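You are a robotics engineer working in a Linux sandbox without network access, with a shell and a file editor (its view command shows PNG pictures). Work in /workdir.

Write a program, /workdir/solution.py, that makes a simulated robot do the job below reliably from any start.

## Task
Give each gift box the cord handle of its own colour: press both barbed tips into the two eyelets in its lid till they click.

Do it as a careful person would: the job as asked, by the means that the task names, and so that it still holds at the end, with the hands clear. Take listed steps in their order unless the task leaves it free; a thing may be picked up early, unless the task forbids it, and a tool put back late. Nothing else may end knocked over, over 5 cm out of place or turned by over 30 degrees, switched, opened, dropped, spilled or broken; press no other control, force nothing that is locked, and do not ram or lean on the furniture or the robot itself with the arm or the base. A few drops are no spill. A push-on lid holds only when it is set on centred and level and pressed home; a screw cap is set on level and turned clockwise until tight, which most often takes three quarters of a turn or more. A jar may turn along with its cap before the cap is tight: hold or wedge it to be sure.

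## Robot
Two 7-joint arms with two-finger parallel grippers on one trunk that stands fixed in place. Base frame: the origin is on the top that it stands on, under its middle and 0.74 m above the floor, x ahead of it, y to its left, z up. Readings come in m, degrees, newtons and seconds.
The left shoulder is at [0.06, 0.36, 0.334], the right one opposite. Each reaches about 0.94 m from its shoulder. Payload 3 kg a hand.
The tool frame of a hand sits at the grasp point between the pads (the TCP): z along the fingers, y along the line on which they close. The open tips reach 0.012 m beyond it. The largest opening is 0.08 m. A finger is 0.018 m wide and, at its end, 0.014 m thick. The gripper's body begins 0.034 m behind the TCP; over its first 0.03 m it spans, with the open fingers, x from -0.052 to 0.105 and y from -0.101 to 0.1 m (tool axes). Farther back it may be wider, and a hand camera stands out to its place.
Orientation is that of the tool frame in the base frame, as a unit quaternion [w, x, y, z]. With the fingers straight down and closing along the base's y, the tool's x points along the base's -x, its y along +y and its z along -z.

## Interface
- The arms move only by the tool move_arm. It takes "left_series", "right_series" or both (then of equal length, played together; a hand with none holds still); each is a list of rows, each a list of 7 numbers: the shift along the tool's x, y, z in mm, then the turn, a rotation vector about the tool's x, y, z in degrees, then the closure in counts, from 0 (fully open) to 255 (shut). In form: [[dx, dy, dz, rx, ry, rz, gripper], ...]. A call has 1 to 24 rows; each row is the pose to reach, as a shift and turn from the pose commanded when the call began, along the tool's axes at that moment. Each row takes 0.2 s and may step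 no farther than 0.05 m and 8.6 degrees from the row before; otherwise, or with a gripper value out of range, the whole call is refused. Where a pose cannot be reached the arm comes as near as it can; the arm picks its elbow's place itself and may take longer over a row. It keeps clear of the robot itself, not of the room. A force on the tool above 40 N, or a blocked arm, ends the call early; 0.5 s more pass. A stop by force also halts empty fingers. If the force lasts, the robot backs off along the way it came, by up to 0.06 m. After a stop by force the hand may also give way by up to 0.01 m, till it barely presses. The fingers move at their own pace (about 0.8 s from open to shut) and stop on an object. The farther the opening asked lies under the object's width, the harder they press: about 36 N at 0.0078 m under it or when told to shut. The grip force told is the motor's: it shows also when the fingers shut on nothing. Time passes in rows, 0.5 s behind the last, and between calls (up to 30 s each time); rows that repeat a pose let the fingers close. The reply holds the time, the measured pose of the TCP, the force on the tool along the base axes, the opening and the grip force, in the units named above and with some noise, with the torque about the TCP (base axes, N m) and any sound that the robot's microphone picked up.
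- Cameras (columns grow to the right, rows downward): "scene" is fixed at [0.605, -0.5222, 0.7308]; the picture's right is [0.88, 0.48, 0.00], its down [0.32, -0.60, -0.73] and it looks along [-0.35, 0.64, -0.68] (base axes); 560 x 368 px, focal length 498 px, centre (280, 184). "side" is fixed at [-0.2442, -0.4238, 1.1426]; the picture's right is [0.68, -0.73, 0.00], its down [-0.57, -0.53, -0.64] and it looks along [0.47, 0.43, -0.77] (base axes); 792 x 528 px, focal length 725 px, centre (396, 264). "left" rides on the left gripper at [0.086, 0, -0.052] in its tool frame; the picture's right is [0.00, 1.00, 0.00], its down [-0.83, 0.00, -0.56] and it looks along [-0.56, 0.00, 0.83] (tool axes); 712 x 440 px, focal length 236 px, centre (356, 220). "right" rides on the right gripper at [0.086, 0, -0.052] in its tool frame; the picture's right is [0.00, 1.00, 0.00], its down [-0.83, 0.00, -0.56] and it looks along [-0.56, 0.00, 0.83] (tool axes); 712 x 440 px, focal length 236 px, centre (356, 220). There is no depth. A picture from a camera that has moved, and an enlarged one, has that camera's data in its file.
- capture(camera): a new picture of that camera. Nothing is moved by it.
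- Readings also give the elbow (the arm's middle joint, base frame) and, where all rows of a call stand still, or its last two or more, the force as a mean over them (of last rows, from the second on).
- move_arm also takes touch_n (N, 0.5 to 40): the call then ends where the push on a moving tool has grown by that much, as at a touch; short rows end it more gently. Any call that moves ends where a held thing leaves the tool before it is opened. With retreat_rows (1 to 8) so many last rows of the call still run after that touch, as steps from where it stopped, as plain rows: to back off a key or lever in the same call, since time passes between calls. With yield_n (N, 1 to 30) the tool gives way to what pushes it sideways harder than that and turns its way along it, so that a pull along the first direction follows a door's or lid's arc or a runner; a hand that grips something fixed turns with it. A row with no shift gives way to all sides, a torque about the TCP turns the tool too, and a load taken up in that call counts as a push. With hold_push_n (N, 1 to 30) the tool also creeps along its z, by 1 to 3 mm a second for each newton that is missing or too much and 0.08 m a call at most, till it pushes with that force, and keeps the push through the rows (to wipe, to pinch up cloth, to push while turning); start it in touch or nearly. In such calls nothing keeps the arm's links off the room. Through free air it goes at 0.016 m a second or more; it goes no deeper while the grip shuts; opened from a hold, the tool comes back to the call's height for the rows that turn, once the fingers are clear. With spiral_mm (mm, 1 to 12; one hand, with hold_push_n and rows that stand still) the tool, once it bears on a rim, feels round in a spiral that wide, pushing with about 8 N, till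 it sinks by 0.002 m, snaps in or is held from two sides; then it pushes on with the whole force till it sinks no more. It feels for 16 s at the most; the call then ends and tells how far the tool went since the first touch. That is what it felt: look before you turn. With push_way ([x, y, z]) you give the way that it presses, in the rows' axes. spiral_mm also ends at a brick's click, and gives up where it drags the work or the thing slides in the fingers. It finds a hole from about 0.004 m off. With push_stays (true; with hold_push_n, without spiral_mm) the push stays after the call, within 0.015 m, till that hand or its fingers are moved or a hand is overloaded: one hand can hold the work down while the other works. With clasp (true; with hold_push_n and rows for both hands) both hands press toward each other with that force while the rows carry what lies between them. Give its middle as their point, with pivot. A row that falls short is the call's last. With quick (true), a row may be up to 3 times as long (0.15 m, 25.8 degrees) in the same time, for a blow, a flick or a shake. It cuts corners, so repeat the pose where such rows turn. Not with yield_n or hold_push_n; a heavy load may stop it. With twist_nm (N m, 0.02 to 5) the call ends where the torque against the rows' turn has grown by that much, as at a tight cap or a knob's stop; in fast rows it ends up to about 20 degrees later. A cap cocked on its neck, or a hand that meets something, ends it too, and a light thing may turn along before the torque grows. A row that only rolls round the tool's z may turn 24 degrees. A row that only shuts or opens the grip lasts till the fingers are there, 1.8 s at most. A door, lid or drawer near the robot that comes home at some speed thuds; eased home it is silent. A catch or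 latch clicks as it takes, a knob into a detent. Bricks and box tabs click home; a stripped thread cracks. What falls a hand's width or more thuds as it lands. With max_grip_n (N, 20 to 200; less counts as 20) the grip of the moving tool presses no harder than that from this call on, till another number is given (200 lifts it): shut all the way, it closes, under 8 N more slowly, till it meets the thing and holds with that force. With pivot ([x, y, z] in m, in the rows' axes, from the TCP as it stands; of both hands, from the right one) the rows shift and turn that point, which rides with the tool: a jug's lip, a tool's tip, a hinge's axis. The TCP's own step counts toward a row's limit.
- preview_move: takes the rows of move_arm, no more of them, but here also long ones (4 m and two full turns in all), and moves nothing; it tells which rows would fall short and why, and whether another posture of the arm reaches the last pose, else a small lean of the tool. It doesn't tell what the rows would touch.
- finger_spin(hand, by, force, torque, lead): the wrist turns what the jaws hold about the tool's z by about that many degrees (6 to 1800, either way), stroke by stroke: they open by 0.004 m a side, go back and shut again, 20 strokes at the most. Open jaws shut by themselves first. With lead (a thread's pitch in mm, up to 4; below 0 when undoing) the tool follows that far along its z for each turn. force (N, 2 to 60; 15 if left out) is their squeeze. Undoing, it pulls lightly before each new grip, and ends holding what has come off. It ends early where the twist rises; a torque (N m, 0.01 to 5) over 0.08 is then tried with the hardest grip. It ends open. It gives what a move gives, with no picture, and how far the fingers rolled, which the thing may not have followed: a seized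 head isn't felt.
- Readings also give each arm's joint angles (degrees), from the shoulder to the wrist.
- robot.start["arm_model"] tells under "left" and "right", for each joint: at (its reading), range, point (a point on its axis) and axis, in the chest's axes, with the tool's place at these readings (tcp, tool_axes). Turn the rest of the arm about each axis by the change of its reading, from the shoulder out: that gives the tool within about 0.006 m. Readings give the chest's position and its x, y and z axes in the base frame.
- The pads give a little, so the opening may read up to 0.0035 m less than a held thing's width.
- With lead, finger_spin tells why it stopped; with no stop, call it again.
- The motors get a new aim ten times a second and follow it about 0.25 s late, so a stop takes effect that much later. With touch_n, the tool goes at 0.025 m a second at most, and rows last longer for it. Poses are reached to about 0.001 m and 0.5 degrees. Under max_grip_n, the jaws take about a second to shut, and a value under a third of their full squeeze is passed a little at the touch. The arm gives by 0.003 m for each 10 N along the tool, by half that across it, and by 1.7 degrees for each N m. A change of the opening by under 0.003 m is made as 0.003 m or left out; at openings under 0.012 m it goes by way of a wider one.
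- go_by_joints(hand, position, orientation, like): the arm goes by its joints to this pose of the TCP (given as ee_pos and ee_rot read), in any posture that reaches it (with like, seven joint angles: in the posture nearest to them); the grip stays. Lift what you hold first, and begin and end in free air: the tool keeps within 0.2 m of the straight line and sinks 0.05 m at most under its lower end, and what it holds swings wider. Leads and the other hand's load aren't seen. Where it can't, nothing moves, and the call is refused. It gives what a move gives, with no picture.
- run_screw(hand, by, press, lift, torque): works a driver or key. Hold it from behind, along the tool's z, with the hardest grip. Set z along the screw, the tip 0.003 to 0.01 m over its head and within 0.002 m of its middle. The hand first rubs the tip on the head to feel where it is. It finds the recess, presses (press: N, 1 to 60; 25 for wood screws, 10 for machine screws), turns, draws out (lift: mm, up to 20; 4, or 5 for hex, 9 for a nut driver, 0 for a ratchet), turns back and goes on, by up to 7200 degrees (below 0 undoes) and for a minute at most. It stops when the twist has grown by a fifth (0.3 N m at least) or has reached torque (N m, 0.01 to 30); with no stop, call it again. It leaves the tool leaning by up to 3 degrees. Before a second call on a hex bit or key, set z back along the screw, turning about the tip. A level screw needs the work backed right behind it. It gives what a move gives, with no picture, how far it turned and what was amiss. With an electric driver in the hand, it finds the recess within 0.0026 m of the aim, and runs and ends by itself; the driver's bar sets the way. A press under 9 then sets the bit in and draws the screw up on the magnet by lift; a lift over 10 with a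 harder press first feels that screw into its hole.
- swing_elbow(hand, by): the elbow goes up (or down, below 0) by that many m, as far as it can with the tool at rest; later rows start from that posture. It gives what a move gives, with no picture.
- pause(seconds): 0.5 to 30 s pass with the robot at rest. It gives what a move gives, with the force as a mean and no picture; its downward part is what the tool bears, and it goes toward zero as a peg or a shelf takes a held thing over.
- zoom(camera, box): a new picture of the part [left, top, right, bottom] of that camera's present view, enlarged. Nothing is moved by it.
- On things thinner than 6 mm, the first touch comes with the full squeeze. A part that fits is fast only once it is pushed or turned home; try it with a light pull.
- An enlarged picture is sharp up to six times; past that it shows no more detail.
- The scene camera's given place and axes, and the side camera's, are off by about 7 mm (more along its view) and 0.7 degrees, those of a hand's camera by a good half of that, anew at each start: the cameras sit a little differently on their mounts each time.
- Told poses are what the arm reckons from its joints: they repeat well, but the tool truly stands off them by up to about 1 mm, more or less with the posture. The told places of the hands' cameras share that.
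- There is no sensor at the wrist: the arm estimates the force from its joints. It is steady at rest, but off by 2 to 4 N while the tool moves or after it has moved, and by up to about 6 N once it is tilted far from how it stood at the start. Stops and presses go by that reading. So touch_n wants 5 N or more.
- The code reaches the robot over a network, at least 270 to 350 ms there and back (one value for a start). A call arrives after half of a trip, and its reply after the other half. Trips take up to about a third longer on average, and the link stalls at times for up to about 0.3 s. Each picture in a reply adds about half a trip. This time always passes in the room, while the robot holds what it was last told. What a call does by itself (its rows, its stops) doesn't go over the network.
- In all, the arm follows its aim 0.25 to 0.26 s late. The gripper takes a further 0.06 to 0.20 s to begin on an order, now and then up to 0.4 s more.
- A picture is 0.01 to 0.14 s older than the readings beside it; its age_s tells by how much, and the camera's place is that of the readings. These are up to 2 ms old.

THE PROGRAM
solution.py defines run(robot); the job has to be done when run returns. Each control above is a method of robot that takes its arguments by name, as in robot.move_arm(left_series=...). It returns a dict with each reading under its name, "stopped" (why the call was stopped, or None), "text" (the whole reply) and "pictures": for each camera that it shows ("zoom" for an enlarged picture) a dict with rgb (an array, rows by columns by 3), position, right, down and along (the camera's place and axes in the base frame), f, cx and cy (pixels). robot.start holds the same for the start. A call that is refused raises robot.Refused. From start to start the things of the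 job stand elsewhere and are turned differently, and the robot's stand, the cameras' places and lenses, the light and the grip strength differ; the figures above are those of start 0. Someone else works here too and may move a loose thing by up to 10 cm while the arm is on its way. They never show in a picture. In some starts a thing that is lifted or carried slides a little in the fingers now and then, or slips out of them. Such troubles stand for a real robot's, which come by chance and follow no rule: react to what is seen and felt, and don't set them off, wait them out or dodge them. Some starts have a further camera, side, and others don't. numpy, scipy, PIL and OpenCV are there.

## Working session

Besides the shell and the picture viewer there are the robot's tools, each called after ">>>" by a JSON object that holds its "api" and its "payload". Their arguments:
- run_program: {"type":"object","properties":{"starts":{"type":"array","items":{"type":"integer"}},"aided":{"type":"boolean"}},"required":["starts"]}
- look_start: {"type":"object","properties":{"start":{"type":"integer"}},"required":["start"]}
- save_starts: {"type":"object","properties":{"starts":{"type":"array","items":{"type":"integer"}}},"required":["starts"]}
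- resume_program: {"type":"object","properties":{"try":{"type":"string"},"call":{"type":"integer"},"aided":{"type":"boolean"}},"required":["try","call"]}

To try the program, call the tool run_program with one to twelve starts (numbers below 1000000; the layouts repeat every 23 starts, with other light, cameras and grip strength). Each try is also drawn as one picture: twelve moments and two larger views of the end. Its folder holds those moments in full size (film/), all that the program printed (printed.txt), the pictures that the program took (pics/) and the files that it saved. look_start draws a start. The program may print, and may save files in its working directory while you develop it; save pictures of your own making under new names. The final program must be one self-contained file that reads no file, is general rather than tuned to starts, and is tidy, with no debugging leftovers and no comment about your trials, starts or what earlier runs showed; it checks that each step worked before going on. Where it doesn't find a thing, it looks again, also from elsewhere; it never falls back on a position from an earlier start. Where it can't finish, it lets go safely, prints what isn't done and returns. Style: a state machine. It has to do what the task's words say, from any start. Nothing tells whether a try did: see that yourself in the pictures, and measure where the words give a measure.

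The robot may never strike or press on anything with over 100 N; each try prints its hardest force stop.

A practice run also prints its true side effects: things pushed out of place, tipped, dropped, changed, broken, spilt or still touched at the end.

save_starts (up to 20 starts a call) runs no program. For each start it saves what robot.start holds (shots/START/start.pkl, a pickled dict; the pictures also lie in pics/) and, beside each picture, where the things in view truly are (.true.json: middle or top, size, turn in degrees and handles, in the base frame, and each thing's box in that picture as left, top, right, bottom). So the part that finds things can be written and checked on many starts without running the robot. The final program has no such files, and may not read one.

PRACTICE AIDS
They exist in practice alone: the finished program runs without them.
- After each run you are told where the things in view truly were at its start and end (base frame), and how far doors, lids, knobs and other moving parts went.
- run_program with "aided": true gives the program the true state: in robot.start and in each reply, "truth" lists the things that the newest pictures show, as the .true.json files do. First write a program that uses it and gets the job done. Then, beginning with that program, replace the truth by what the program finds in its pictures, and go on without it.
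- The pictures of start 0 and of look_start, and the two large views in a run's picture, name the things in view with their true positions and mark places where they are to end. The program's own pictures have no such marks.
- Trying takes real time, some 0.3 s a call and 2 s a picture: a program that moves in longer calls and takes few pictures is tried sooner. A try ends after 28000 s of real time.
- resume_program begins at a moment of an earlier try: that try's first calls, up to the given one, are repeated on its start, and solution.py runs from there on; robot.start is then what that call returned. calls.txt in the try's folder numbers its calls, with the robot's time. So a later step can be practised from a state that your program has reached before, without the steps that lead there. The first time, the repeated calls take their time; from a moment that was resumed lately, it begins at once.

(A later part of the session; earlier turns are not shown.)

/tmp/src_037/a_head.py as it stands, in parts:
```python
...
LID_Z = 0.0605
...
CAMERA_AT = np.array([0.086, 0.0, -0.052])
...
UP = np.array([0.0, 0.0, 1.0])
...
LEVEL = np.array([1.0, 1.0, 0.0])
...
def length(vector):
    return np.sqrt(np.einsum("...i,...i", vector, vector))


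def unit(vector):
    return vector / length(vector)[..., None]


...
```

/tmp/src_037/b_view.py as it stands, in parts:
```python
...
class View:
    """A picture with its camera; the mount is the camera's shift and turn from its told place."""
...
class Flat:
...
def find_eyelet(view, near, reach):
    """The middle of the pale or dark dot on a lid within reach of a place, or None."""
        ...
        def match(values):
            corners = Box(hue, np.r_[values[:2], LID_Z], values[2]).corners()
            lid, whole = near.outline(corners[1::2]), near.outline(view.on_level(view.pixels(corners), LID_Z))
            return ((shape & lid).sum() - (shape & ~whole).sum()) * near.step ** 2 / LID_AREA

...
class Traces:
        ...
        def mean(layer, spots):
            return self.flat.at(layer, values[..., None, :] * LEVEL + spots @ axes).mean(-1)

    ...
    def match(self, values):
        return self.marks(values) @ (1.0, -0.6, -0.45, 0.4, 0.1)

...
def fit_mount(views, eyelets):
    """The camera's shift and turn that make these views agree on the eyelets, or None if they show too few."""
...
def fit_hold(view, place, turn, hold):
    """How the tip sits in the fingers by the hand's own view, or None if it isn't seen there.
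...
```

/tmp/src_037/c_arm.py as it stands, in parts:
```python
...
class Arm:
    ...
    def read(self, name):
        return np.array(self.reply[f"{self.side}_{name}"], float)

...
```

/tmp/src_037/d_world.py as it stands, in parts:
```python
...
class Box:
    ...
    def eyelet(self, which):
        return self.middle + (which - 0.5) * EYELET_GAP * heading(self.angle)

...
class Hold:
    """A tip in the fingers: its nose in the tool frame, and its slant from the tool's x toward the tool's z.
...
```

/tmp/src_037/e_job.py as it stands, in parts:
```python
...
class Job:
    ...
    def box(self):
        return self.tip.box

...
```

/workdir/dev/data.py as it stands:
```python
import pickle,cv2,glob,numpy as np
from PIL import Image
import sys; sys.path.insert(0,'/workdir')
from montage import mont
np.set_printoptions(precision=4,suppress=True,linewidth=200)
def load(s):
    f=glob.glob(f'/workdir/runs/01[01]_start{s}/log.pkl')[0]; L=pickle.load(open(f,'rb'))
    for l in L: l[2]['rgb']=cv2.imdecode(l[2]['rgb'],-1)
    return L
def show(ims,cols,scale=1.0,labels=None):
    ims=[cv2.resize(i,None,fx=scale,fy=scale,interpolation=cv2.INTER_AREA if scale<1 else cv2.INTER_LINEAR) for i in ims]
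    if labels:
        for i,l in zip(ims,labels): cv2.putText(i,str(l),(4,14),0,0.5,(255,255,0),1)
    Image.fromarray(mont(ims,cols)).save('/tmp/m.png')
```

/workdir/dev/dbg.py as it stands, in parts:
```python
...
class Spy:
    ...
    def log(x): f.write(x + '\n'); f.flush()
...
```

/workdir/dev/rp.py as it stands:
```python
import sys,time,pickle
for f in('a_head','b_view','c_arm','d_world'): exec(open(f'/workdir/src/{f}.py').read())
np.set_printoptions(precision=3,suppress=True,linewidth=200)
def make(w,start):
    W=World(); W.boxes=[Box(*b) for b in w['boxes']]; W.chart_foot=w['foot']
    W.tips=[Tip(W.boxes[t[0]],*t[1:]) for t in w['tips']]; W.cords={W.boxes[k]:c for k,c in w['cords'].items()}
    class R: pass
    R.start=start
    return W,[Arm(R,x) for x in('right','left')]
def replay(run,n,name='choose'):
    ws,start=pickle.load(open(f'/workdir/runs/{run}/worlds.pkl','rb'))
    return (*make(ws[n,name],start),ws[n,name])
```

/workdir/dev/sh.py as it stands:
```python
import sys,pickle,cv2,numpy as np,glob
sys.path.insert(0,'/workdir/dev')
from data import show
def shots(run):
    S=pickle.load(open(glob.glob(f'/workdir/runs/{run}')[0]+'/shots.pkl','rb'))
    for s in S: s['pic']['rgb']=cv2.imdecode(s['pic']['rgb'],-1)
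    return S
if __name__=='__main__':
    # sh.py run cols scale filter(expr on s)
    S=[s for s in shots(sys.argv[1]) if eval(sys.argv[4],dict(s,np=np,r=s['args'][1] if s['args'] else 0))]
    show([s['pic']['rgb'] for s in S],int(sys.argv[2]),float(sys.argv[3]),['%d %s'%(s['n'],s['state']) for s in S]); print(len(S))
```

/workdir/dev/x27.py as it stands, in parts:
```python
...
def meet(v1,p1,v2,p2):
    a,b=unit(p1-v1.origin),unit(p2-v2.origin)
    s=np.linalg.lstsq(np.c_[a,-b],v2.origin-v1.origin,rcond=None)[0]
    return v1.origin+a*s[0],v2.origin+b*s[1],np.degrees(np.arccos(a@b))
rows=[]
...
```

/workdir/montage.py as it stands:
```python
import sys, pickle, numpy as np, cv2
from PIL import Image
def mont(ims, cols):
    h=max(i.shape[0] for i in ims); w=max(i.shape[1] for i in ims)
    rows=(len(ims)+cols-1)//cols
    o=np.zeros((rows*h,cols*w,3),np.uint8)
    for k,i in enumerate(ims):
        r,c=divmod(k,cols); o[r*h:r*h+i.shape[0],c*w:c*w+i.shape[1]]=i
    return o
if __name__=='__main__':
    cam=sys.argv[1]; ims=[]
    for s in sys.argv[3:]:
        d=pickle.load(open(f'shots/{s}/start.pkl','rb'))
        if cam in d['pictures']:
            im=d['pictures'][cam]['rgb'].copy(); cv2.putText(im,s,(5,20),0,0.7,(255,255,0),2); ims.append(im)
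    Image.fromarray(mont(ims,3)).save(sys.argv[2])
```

```bash
cd /workdir && cat > dev/x28.py <<'E'
exec(open('/workdir/dev/x27.py').read().split('rows=[]')[0])
sys.path.insert(0,'/workdir/dev')
from sh import shots
part=int(sys.argv[1]); runs=sorted({d['run'] for d in D})[part::2]; rows=[]
for run in runs:
    S=shots(run); M={}
    for side in('right','left'):
        C=[s for s in S if s['state']=='calibrate' and s['side']==side][-5:]
        E=np.array([Box(*b[:3]).eyelet(k) for b in C[-1]['boxes'] for k in(0,1)])
        fix=lambda s:dict(s['pic'],position=s['place']+s['turn']@CAMERA_AT)
        M[side]=fit_mount([View(fix(s),np.zeros(6)) for s in C],E)
    for d in [d for d in D if d['run']==run]:
        m=M[d['aim']['side']]
        if m is None: print('no mount',run); continue
        V=lambda s:View(fix(s),m)
        v1,v2=V(d['first']),V(d['second']); e0=d['second']['args'][0]; a=d['aim']
        p1=find_eyelet(v1,e0,0.008); p2=p1 if p1 is None else find_eyelet(v2,p1,0.02)
        if p2 is None: continue
        q1,q2,ang=meet(v1,p1,v2,p2)
        h=Hold(*d['chain'][0]['hold'])
        for s in d['chain'][:1]+d['chain'][-2:]: h=fit_hold(V(s),s['place'],s['turn'],h) or h
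        mid=a['place']+a['turn']@h.middle
        side=unit(a['turn'][:,1]*LEVEL); ahead=np.cross(side,UP); F=np.array([ahead,side,UP])
        e1=p1+side*(side@(p2-p1)) if length(p2-p1)<0.004 else p1
        err=lambda e:F@((mid-e)-(d['t']-d['e']))*1000
        rows.append(np.r_[err(e1),err(q2),length(q1-q2)*1000,(q2[2]-LID_Z)*1000,F@(mid-d['t'])*1000,F@(e1-d['e'])*1000,F@(q2-d['e'])*1000])
        if max(abs(rows[-1][[0,3]]))>2: print(run,a['n'],rows[-1].round(1),flush=True)
np.save(f'/tmp/R{part}.npy',rows)
E
export OMP_NUM_THREADS=1; (python dev/x28.py 0 & python dev/x28.py 1; wait); python - <<'E'
import numpy as np
np.set_printoptions(precision=2,suppress=True,linewidth=200)
R=np.vstack([np.load(f'/tmp/R{k}.npy') for k in(0,1)]);print(len(R))
print('mean',R.mean(0)); print('sd  ',R.std(0)); print('mad ',(1.48*np.median(abs(R-np.median(R,0)),0)))
E
```

```text
028_start138 114 [ 0.5 -0.4 -0.4  2.  -0.6 -1.4  0.2  1.  -0.6  0.1 -0.4 -1.1  0.5  0.  -2.6  0.6  1. ]
028_start140 185 [-2.2  0.1 -0.2 -2.5  0.1 -0.   0.4 -0.2 -1.5 -1.1 -0.2  0.8 -1.2  0.   1.  -1.2 -0.2]
028_start140 226 [ 2.3  0.3 -0.3  2.9  0.2 -0.7  1.2  0.4  0.6 -0.5 -0.3 -1.7 -0.8  0.  -2.3 -0.7  0.4]
028_start145 56 [ 1.5 -0.8  1.2  2.4 -0.9  0.8  0.6  0.5  1.6 -0.9  1.2  0.1 -0.1  0.  -0.7 -0.   0.5]
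028_start145 98 [-0.3 -0.   1.1  2.1 -0.2 -0.5  0.2  1.6  0.6  0.5  1.1  0.9  0.6  0.  -1.5  0.8  1.6]
028_start145 154 [ 4.5 -0.9  1.1  4.9 -0.   0.1  1.2  1.   1.1  0.2  1.1 -3.4  1.   0.  -3.8  0.2  1. ]
028_start146 177 [-2.6 -0.5  0.8 -3.  -0.4  1.5  0.9 -0.7 -0.9 -0.2  0.8  1.7  0.2  0.   2.1  0.2 -0.7]
029_start121 115 [ 2.1  0.  -0.2  0.9  0.   0.8  0.6 -0.9 -0.6  2.2 -0.2 -2.7  2.1  0.  -1.5  2.1 -0.9]
029_start165 230 [-2.2  0.4 -0.1 -1.6  0.5 -0.5  0.   0.4 -0.2  0.1 -0.1  2.  -0.3  0.   1.4 -0.3  0.4]
029_start164 56 [-1.7  0.   0.5 -2.2  0.1  0.2  1.6  0.3  0.5 -0.4  0.5  2.2 -0.4  0.   2.6 -0.4  0.3]
029_start167 56 [-2.3 -0.1  0.2 -2.2 -0.1  0.1  0.5  0.1 -0.9 -0.7  0.2  1.3 -0.6  0.   1.3 -0.6  0.1]
029_start164 109 [ 4.5  0.4 -1.6  2.5  0.3 -0.1  0.3 -1.4  2.1 -1.1 -1.6 -2.4 -1.5  0.  -0.4 -1.3 -1.4]
029_start164 152 [-2.2  0.5  0.2 -2.7  0.5  0.4  0.6 -0.2 -1.9 -0.8  0.2  0.3 -1.3  0.   0.8 -1.3 -0.2]
029_start164 238 [ 2.9  0.3 -0.3  3.1  0.3 -0.3  0.8  0.1  1.6  0.2 -0.3 -1.3 -0.1  0.  -1.5 -0.1  0.1]
029_start166 161 [-2.  -0.8  0.5 -1.6 -0.8  0.3  1.2  0.2 -1.  -1.4  0.5  1.  -0.6  0.   0.6 -0.6  0.2]
029_start166 368 [-2.  -0.3 -0.  -2.7 -0.3  1.   0.6 -1.  -1.4 -0.4 -0.   0.6 -0.1  0.   1.2 -0.1 -1. ]
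034_start184 265 [-1.1  0.8 -0.1 -2.1  0.6  0.8  0.1 -0.9 -0.6  0.5 -0.1  0.5 -0.3  0.   1.4 -0.1 -0.9]
034_start187 56 [-2.3  0.3  0.5 -1.7  0.3  1.   2.1 -0.4  0.9  0.7  0.5  3.2  0.4  0.   2.6  0.4 -0.4]
034_start190 146 [ 2.1 -0.2 -0.1  2.1 -0.2 -0.3  0.4  0.2  2.  -0.4 -0.1 -0.1 -0.2  0.  -0.1 -0.2  0.2]
034_start211 56 [-2.7  0.5 -0.4 -2.7  0.5 -0.1  1.5 -0.3 -0.9  1.  -0.4  1.8  0.5  0.   1.8  0.5 -0.3]
034_start187 144 [ 1.7  0.2 -0.1  2.1  0.2 -0.3  1.1  0.2  0.4  0.6 -0.1 -1.3  0.4  0.  -1.7  0.4  0.2]
036_start194 62 [ 1.5  0.4  0.2  2.5  2.  -2.   0.1  2.1  1.   1.9  0.2 -0.6  1.5  0.  -1.6 -0.1  2.1]
036_start194 223 [ 0.1  0.4 -0.1 -2.6  0.3  2.   0.4 -2.1 -0.5 -0.1 -0.1 -0.6 -0.5 -0.   2.  -0.5 -2.1]
036_start191 181 [-2.5 -0.9  0.2 -3.1 -0.9  1.   0.5 -0.7 -0.7 -1.2  0.2  1.8 -0.3  0.   2.4 -0.3 -0.7]
036_start191 308 [ 1.6 -0.5  1.2  2.3 -0.2  0.   0.8  1.2  0.2 -0.6  1.2 -1.3 -0.   0.  -2.1 -0.3  1.2]
036_start209 370 [-2.4 -1.2  0.5 -2.9 -1.3  0.9  0.1 -0.4 -0.5 -0.7  0.5  1.9  0.5  0.   2.3  0.5 -0.4]
036_start210 64 [ 2.  -0.2  0.3  2.  -0.3 -0.2  0.6  0.5 -1.3  0.2  0.3 -3.2  0.4  0.  -3.3  0.5  0.5]
038_start14 124 [ 4.2  0.2 -0.6  3.6  0.2 -0.   0.8 -0.5 -1.  -0.4 -0.6 -5.2 -0.7  0.  -4.6 -0.7 -0.5]
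038_start14 140 [-1.7  0.9  3.1  3.6 -0.2  0.2  1.  -0.7 -1.  -0.9 -0.5  0.6 -1.8 -3.7 -4.6 -0.7 -0.7]
218
mean [-0.09 -0.05  0.22  0.08 -0.05  0.09  0.45  0.12  0.13 -0.1   0.2   0.22 -0.05 -0.02  0.05 -0.05  0.12]
sd   [1.14 0.61 0.56 1.22 0.6  0.58 0.38 0.62 0.72 0.66 0.53 1.12 0.69 0.25 1.15 0.66 0.62]
mad  [0.92 0.57 0.53 1.   0.53 0.59 0.35 0.57 0.64 0.61 0.53 0.93 0.6  0.   1.05 0.6  0.57]
```

```bash
cd /workdir && cat dev/pm.py; ls runs/037_start15/film runs/037_start18/film | head -40; ls runs/037_start15/pics | grep png | tr '\n' ' ' | cut -c1-2500
```

```text
import sys,glob,cv2,os
sys.path.insert(0,'/workdir/dev')
from data import show
# pm.py run lo hi cols scale : the program's own pictures
F=sorted((int(os.path.basename(f).split('_')[0]),f) for f in glob.glob(f'/workdir/runs/{sys.argv[1]}/pics/*.png'))
F=[f for f in F if int(sys.argv[2])<=f[0]<=int(sys.argv[3])]
show([cv2.imread(f)[...,::-1].copy() for _,f in F],int(sys.argv[4]),float(sys.argv[5]),[os.path.basename(f) for _,f in F]); print(len(F))
runs/037_start15/film:
00_0s.png
01_22s.png
02_46s.png
03_90s.png
04_120s.png
05_155s.png
06_212s.png
07_272s.png
08_337s.png
09_428s.png
10_564s.png
11_691s.png

runs/037_start18/film:
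00_0s.png
01_24s.png
02_41s.png
03_91s.png
04_122s.png
05_169s.png
06_206s.png
07_268s.png
08_334s.png
09_425s.png
10_509s.png
11_623s.png
000_left.png 000_right.png 000_scene.png 000_side.png 007_zoom.png 010_zoom.png 012_right.png 015_right.png 018_right.png 020_right.png 024_zoom.png 027_left.png 029_left.png 032_left.png 034_left.png 037_zoom.png 042_zoom.png 043_left.png 044_zoom.png 047_zoom.png 052_zoom.png 055_zoom.png 056_zoom.png 057_left.png 061_zoom.png 062_zoom.png 063_left.png 073_zoom.png 074_zoom.png 075_left.png 076_zoom.png 083_zoom.png 084_zoom.png 087_zoom.png 104_zoom.png 109_zoom.png 110_left.png 111_zoom.png 113_zoom.png 118_zoom.png 120_zoom.png 121_zoom.png 122_left.png 128_zoom.png 129_zoom.png 130_left.png 131_zoom.png 135_zoom.png 136_zoom.png 139_zoom.png 141_zoom.png 157_zoom.png 163_zoom.png 164_right.png 165_zoom.png 167_zoom.png 172_zoom.png 174_zoom.png 175_zoom.png 176_right.png 179_zoom.png 180_zoom.png 181_right.png 183_zoom.png 189_zoom.png 190_zoom.png 192_zoom.png 203_zoom.png 212_zoom.png 226_zoom.png 231_zoom.png 232_right.png 233_zoom.png 235_zoom.png 239_zoom.png 241_zoom.png 242_zoom.png 243_right.png 251_zoom.png 255_zoom.png 257_zoom.png 258_zoom.png 259_right.png 264_zoom.png 265_zoom.png 266_right.png 267_zoom.png 271_zoom.png 272_zoom.png 274_zoom.png 276_zoom.png 292_zoom.png 297_zoom.png 298_right.png 299_zoom.png 301_zoom.png 305_zoom.png 307_zoom.png 308_zoom.png 309_right.png 319_zoom.png 323_zoom.png 325_zoom.png 326_zoom.png 327_right.png 331_zoom.png 332_zoom.png 333_right.png 334_zoom.png 340_zoom.png 341_zoom.png 343_zoom.png 359_zoom.png 364_zoom.png 365_left.png 366_zoom.png 368_zoom.png 373_zoom.png 375_zoom.png 376_zoom.png 377_left.png 384_zoom.png 388_zoom.png 391_zoom.png 392_zoom.png 393_left.png 397_zoom.png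 398_zoom.png 399_left.png 400_zoom.png 404_zoom.png 405_zoom.png 407_zoom.png 409_zoom.png 415_zoom.png 420_zoom.png 421_zoom.png 423_zoom.png 425_zoom.png 
```

View /workdir/runs/037_start15/film.png

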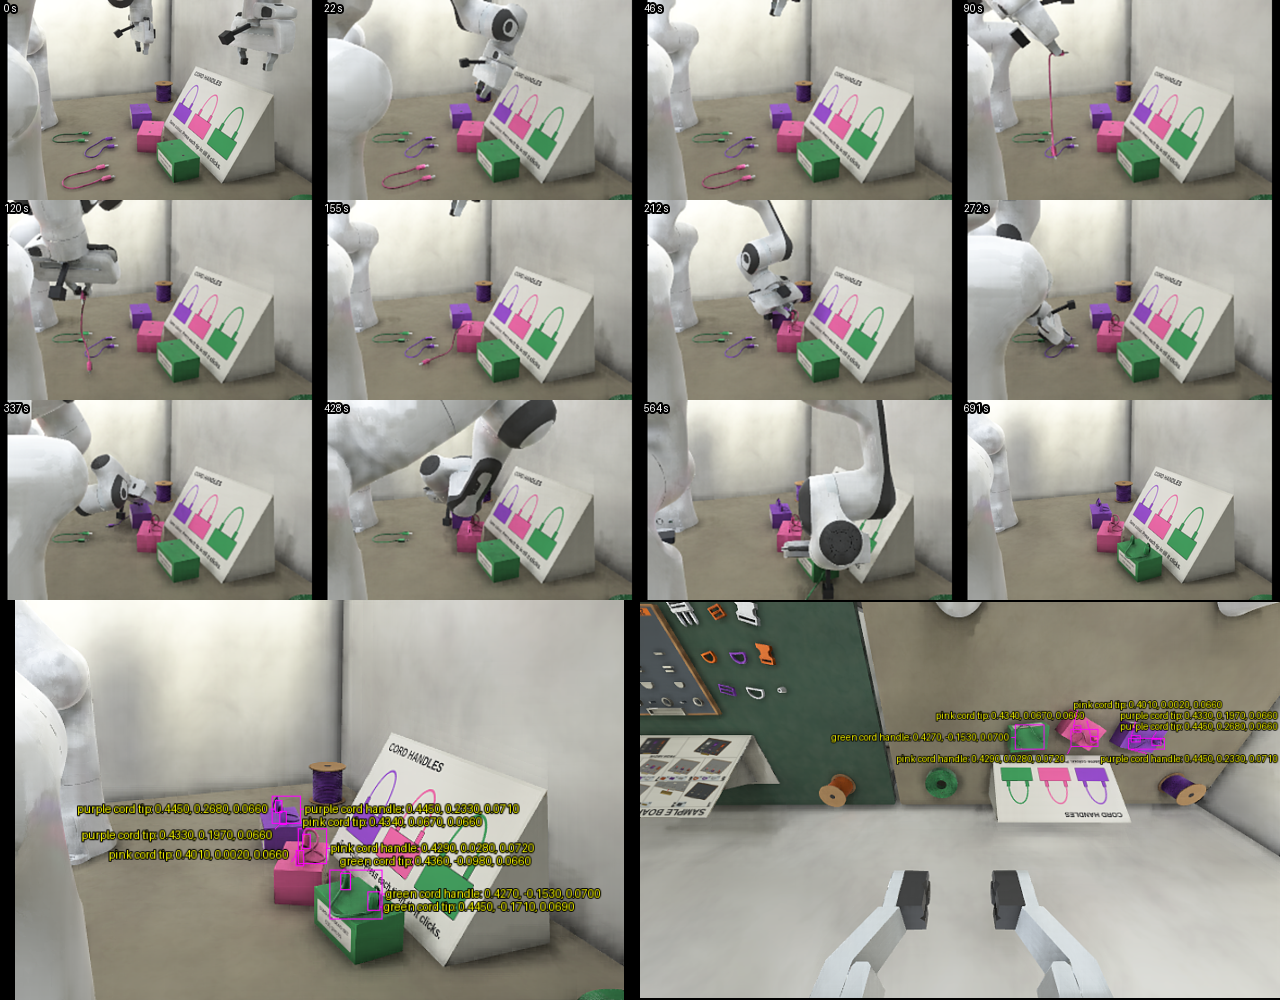

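```bash
cd /workdir && tail -50 runs/037_start15/calls.txt | tr '\n' ';'; python dev/pm.py 037_start15 397 440 4 0.6; python - <<'E'
import cv2
a=cv2.imread('/workdir/runs/037_start15/film/11_691s.png'); print(a.shape)
h,w=a.shape[:2]; b=a[int(h*.6):int(h*.95),int(w*.45):int(w*.72)]
cv2.imwrite('/tmp/e.png',cv2.resize(b,None,fx=5,fy=5,interpolation=cv2.INTER_CUBIC))
E
```

```text
343 623.0 s move_arm;344 623.6 s zoom;345 625.8 s move_arm;346 626.1 s zoom;347 626.9 s zoom;348 627.5 s capture;349 631.0 s go_by_joints;350 634.2 s go_by_joints;351 634.5 s preview_move;352 634.9 s zoom;353 635.8 s zoom;354 636.3 s capture;355 636.9 s zoom;356 638.7 s move_arm;357 640.1 s move_arm;358 641.6 s move_arm;359 642.0 s zoom;360 642.9 s zoom;361 647.4 s move_arm;362 647.8 s zoom;363 649.4 s move_arm;364 649.8 s zoom;365 651.5 s move_arm;366 652.8 s move_arm;367 654.0 s move_arm;368 655.3 s move_arm;369 657.0 s move_arm;370 657.3 s zoom;371 659.0 s move_arm;372 660.6 s move_arm;373 662.0 s move_arm;374 662.4 s zoom;375 663.2 s zoom;376 667.5 s move_arm;377 667.9 s zoom;378 669.5 s move_arm;379 669.9 s zoom;380 671.6 s move_arm;381 672.9 s move_arm;382 674.2 s move_arm;383 675.5 s move_arm;384 676.8 s move_arm;385 678.0 s move_arm;386 679.3 s move_arm;387 680.5 s move_arm;388 682.1 s move_arm;389 684.2 s move_arm;390 685.4 s move_arm;391 688.7 s go_by_joints;392 691.3 s go_by_joints;13
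(400, 640, 3)
```

View /tmp/m.png

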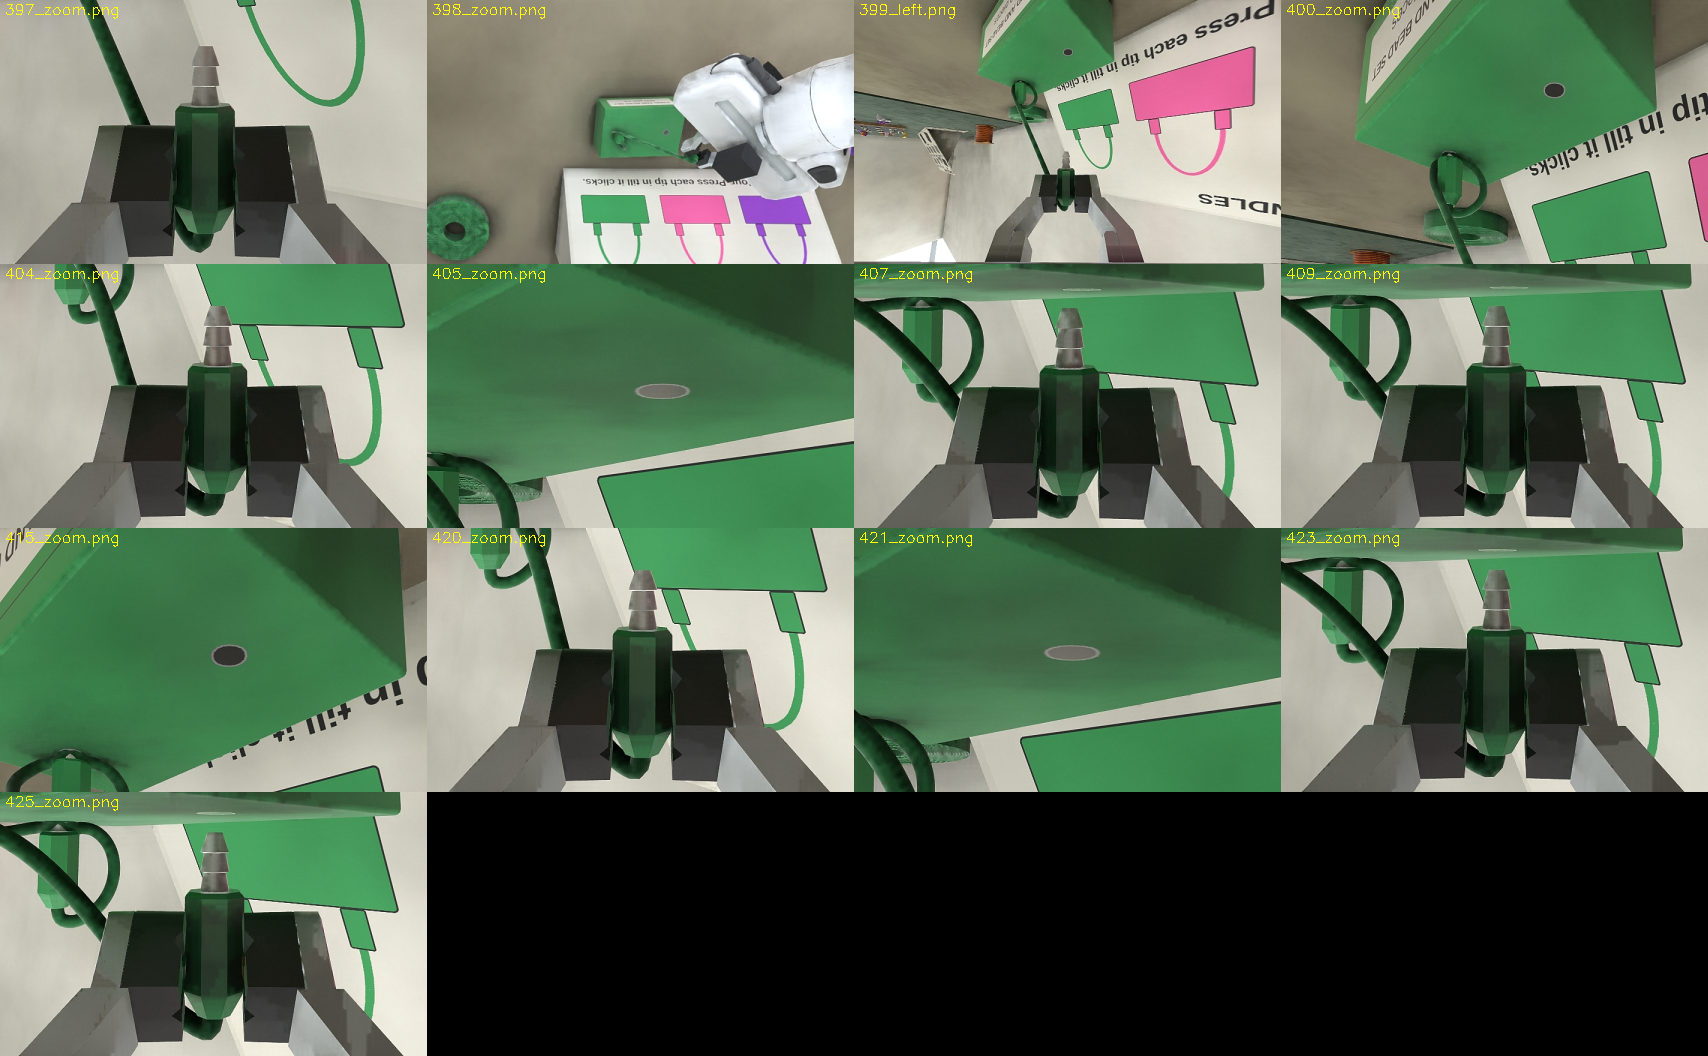

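View /tmp/e.png

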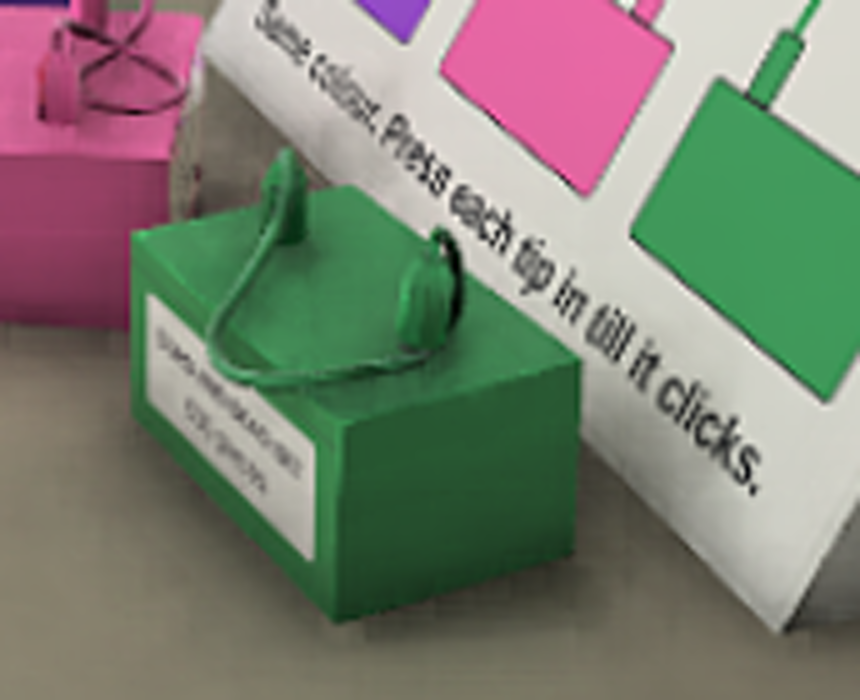

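```bash
cd /workdir && python dev/pm.py 037_start15 331 393 5 0.5; python - <<'E'
import cv2,numpy as np
o=[]
for n,box in(('400',(150,200,450,440)),('407',(0,0,300,240)),('415',(0,200,300,440)),('423',(0,0,300,240))):
    a=cv2.imread(f'/workdir/runs/037_start15/pics/{n}_zoom.png'); o.append(cv2.resize(a[box[1]:box[3],box[0]:box[2]],None,fx=1.5,fy=1.5,interpolation=cv2.INTER_CUBIC)[::-1,::-1])
cv2.imwrite('/tmp/e.png',np.hstack(o))
E
```

```text
21
```

View /tmp/m.png

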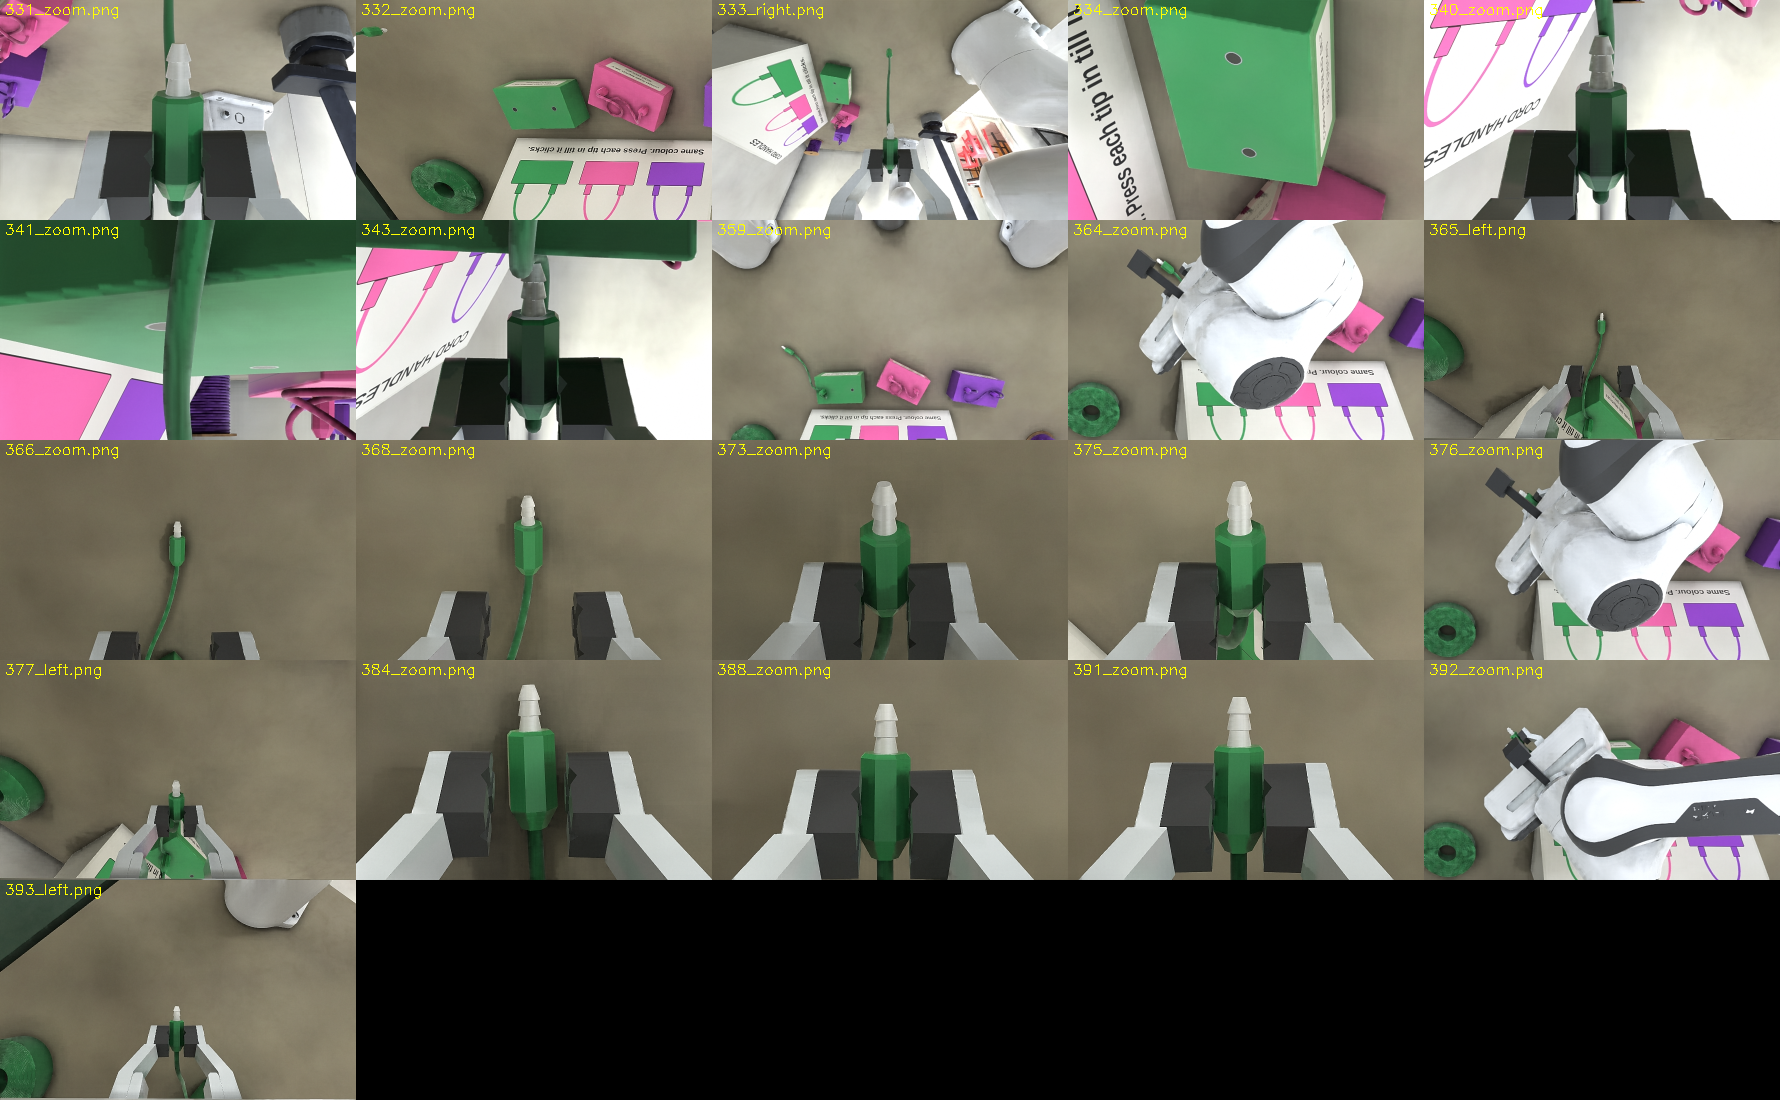

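View /tmp/e.png

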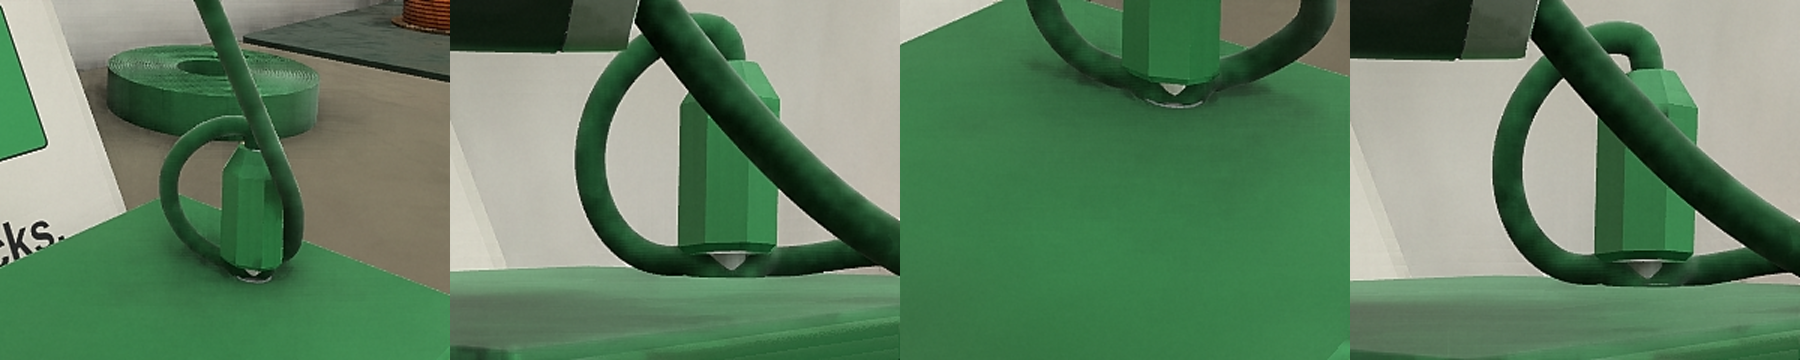

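```bash
cd /workdir && python - <<'E'
import cv2,glob
a=cv2.imread('/workdir/runs/037_start18/film.png'); cv2.imwrite('/tmp/e.png',a[600:])
E
ls runs/037_start18/pics | grep png | tr '\n' ' ' | cut -c1-2500
```

```text
000_left.png 000_right.png 000_scene.png 000_side.png 007_zoom.png 010_zoom.png 012_right.png 015_right.png 017_right.png 020_right.png 024_zoom.png 026_left.png 029_left.png 031_left.png 034_left.png 036_zoom.png 041_zoom.png 042_left.png 043_zoom.png 046_zoom.png 051_zoom.png 054_zoom.png 055_zoom.png 056_left.png 060_zoom.png 061_zoom.png 062_left.png 063_zoom.png 071_zoom.png 072_zoom.png 074_zoom.png 090_zoom.png 096_zoom.png 097_right.png 098_zoom.png 100_zoom.png 105_zoom.png 107_zoom.png 108_zoom.png 109_right.png 117_zoom.png 122_zoom.png 124_zoom.png 125_zoom.png 126_right.png 131_zoom.png 132_zoom.png 133_right.png 134_zoom.png 139_zoom.png 140_zoom.png 142_zoom.png 144_zoom.png 162_zoom.png 168_zoom.png 169_left.png 170_zoom.png 172_zoom.png 177_zoom.png 179_zoom.png 180_zoom.png 181_left.png 187_zoom.png 188_zoom.png 189_left.png 190_zoom.png 196_zoom.png 197_zoom.png 200_zoom.png 214_zoom.png 219_zoom.png 220_left.png 221_zoom.png 223_zoom.png 227_zoom.png 229_zoom.png 230_zoom.png 231_left.png 239_zoom.png 243_zoom.png 245_zoom.png 246_zoom.png 247_left.png 253_zoom.png 254_zoom.png 255_left.png 256_zoom.png 260_zoom.png 261_zoom.png 263_zoom.png 265_zoom.png 281_zoom.png 287_zoom.png 288_right.png 289_zoom.png 291_zoom.png 295_zoom.png 297_zoom.png 298_zoom.png 299_right.png 303_zoom.png 304_zoom.png 305_right.png 306_zoom.png 312_zoom.png 313_zoom.png 315_zoom.png 330_zoom.png 335_zoom.png 336_left.png 337_zoom.png 339_zoom.png 346_zoom.png 348_zoom.png 349_zoom.png 350_left.png 358_zoom.png 362_zoom.png 364_zoom.png 365_zoom.png 366_left.png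 370_zoom.png 371_zoom.png 372_left.png 373_zoom.png 377_zoom.png 378_zoom.png 381_zoom.png 383_zoom.png 
```

View /tmp/e.png

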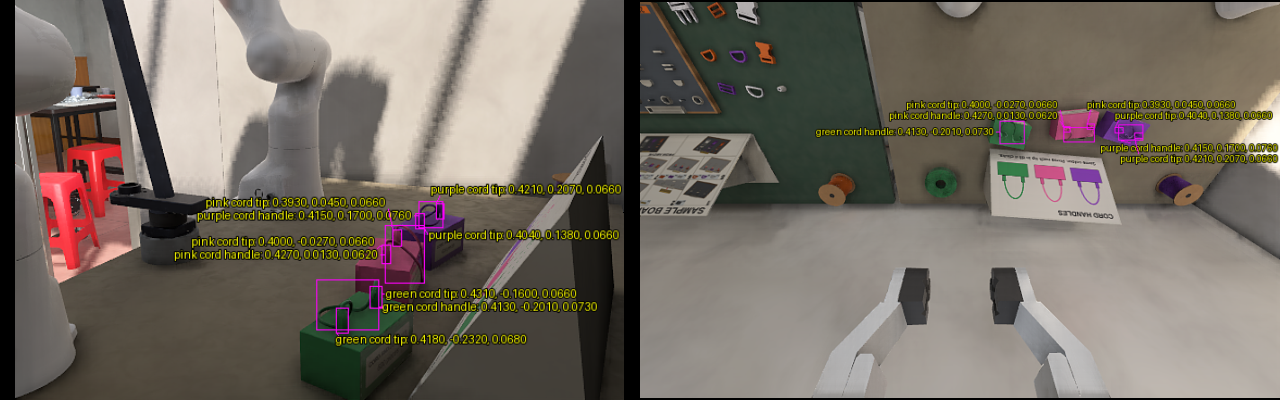

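```bash
cd /workdir && python - <<'E'
import sys,cv2
sys.path.insert(0,'dev')
from data import show
N=[71,72,74,134,142,144,196,197,200,256,263,265,312,313,315,373,381,383]
show([cv2.imread(f'runs/037_start18/pics/{n:03d}_zoom.png')[::-1,::-1,::-1].copy() for n in N],6,0.44,[str(n) for n in N])
E
```

```text
(no output)
```

View /tmp/m.png

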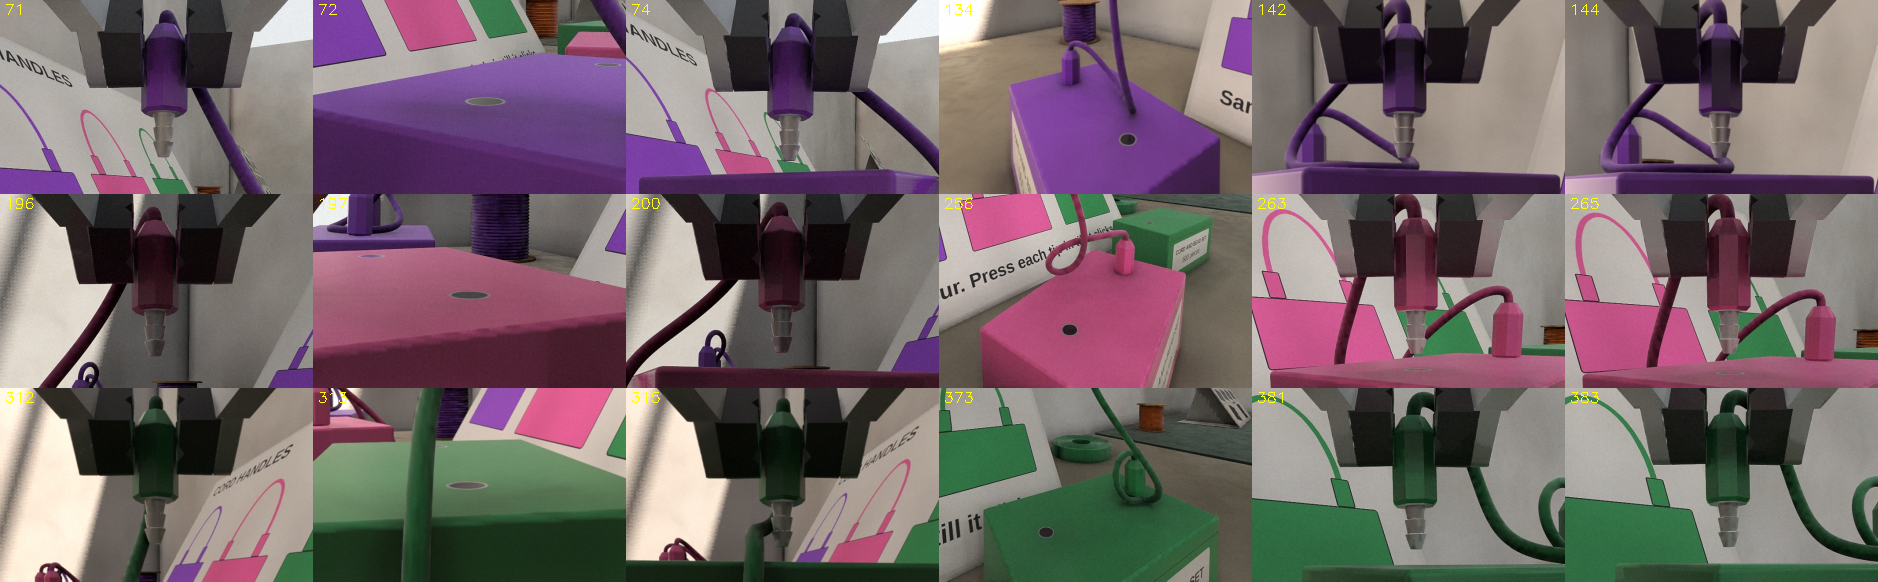

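```bash
cd /workdir && cat > dev/x29.py <<'E'
import sys,glob,os,re,pickle,numpy as np
wrap=lambda a:(a+180)%360-180
rows=[]
for d in sorted(sum([glob.glob(f'/workdir/runs/{p}*') for p in sys.argv[1:]],[])):
    if not os.path.exists(d+'/shots.pkl'): continue
    S=pickle.load(open(d+'/shots.pkl','rb'))
    if not S[0]['truth']: continue
    plan=None; n=0; L=open(d+'/log.txt').read().split('\n')
    for i,l in enumerate(L):
        m=re.search(r'#(\d+)',l); n=int(m[1]) if m else n
        m=re.match(r'  plan (\w+) hue (\S+) cost \S+ first \[(.*?)\] last \[(.*?)\] about (\d)',l)
        if m: plan=[np.array(m[k].split(),float) for k in(3,4)]
        if 'heard: snap' in l and plan is not None and plan[0][2]>0.3:
            e=[np.array(re.search(r'\[(.*?)\]',x)[1].split(),float) for x in L[i:i+6] if x.startswith('  eyelet')]
            if not e: continue
            e=e[0]; out=np.degrees(np.arctan2(*(plan[0][:2]-e[:2])[::-1]))
            z=None
            for s in S:
                if s['n']>n:
                    for t in s['truth']:
                        if 'cord tip' in t['name'] and np.hypot(*(t['centre'][:2]-e[:2]))<0.012 and t['centre'][2]<0.075: z=t['centre'][2]
            rows.append((abs(wrap(out-plan[1][3])),z or 0,d.split('/')[-1],n)); plan=None
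rows.sort()
print(len(rows),np.histogram([r[0] for r in rows],np.arange(60,181,10))[0])
for r in rows:
    if r[0]>145 or r[1]!=0.066: print('%.0f'%r[0],*r[1:],end='; ')
E
python dev/x29.py 02 03
```

```text
315 [ 0  0 30 21 22 26 18 52 41 45 39 21]
108 0.067 036_start209 302; 145 0.066 036_start191 315; 145 0.066 027_start125 265; 145 0.066 027_start116 206; 145 0.066 029_start168 161; 145 0.067 028_start139 247; 147 0.066 034_start211 264; 147 0.066 029_start167 80; 147 0.066 027_start125 163; 147 0.066 027_start123 208; 147 0.066 034_start192 337; 147 0.066 029_start165 296; 147 0.066 028_start146 183; 148 0.066 029_start169 181; 151 0.066 023_start72 143; 151 0.066 022_start48 62; 151 0.066 023_start77 176; 151 0.066 022_start28 145; 151 0.066 022_start51 142; 151 0.066 024_start92 239; 151 0.066 024_start77 174; 151 0.066 023_start73 229; 151 0.066 024_start73 62; 151 0.066 022_start23 214; 152 0.066 022_start77 273; 152 0.066 024_start100 160; 152 0.066 023_start71 145; 152 0.066 023_start73 62; 152 0.066 024_start73 288; 152 0.066 022_start77 169; 152 0.066 022_start50 63; 152 0.066 022_start50 253; 152 0.066 025_start94 63; 152 0.066 022_start23 67; 152 0.066 024_start94 63; 152 0.066 023_start23 292; 152 0.066 023_start74 144; 152 0.066 023_start53 168; 152 0.066 026_start94 63; 152 0.066 024_start80 69; 152 0.066 022_start53 157; 153 0.066 024_start97 264; 153 0.066 028_start138 81; 154 0.066 036_start191 69; 154 0.066 035_start207 362; 154 0.066 029_start163 63; 154 0.066 029_start161 72; 154 0.066 027_start115 246; 154 0.066 028_start140 64; 154 0.066 034_start186 166; 154 0.066 028_start145 63; 155 0.066 036_start210 179; 156 0.066 029_start120 167; 156 0.066 027_start119 265; 156 0.066 027_start118 163; 156 0.066 032_start142 328; 157 0.066 028_start142 459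; 157 0.066 033_start142 284; 157 0.066 029_start166 175; 160 0.066 022_start49 102; 160 0.066 026_start103 63; 160 0.066 024_start93 283; 161 0.066 022_start34 74; 161 0.066 024_start80 162; 161 0.066 022_start49 241; 162 0.066 023_start70 175; 162 0.066 027_start123 308; 162 0.066 034_start185 269; 162 0.066 035_start191 70; 162 0.066 028_start144 62; 162 0.066 029_start169 254; 163 0.066 028_start146 242; 163 0.066 036_start209 173; 163 0.066 028_start138 271; 163 0.066 034_start192 221; 163 0.066 035_start208 260; 163 0.066 027_start115 66; 163 0.066 034_start184 272; 163 0.066 027_start117 64; 163 0.066 029_start161 276; 165 0.066 028_start140 233; 165 0.066 027_start117 261; 165 0.066 038_start15 313; 165 0.066 034_start172 107; 165 0.066 029_start163 231; 165 0.066 038_start18 67; 165 0.066 038_start18 289; 166 0.066 034_start188 274; 166 0.066 029_start164 245; 166 0.066 028_start142 64; 166 0.066 034_start187 151; 166 0.066 029_start142 64; 166 0.066 027_start119 64; 167 0.066 034_start211 161; 167 0.066 029_start165 164; 167 0.066 028_start141 229; 168 0.066 034_start188 64; 170 0.066 024_start103 284; 170 0.066 023_start78 64; 171 0.066 024_start103 65; 171 0.066 025_start103 67; 171 0.066 022_start55 63; 171 0.066 023_start23 76; 171 0.066 036_start195 171; 171 0.066 034_start184 72; 171 0.066 035_start195 195; 174 0.066 028_start147 62; 174 0.066 034_start211 63; 174 0.066 034_start170 63; 174 0.066 035_start193 63; 175 0.066 029_start165 63; 175 0.066 036_start212 349; 175 0.066 028_start143 277; 176 0.066 034_start189 308; 180 0.066 028_start149 255; 180 0.066 027_start126 250; 180 0.066 027_start126 64; 180 0.066 023_start34 74; 180 0.066 028_start149 64; 
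```

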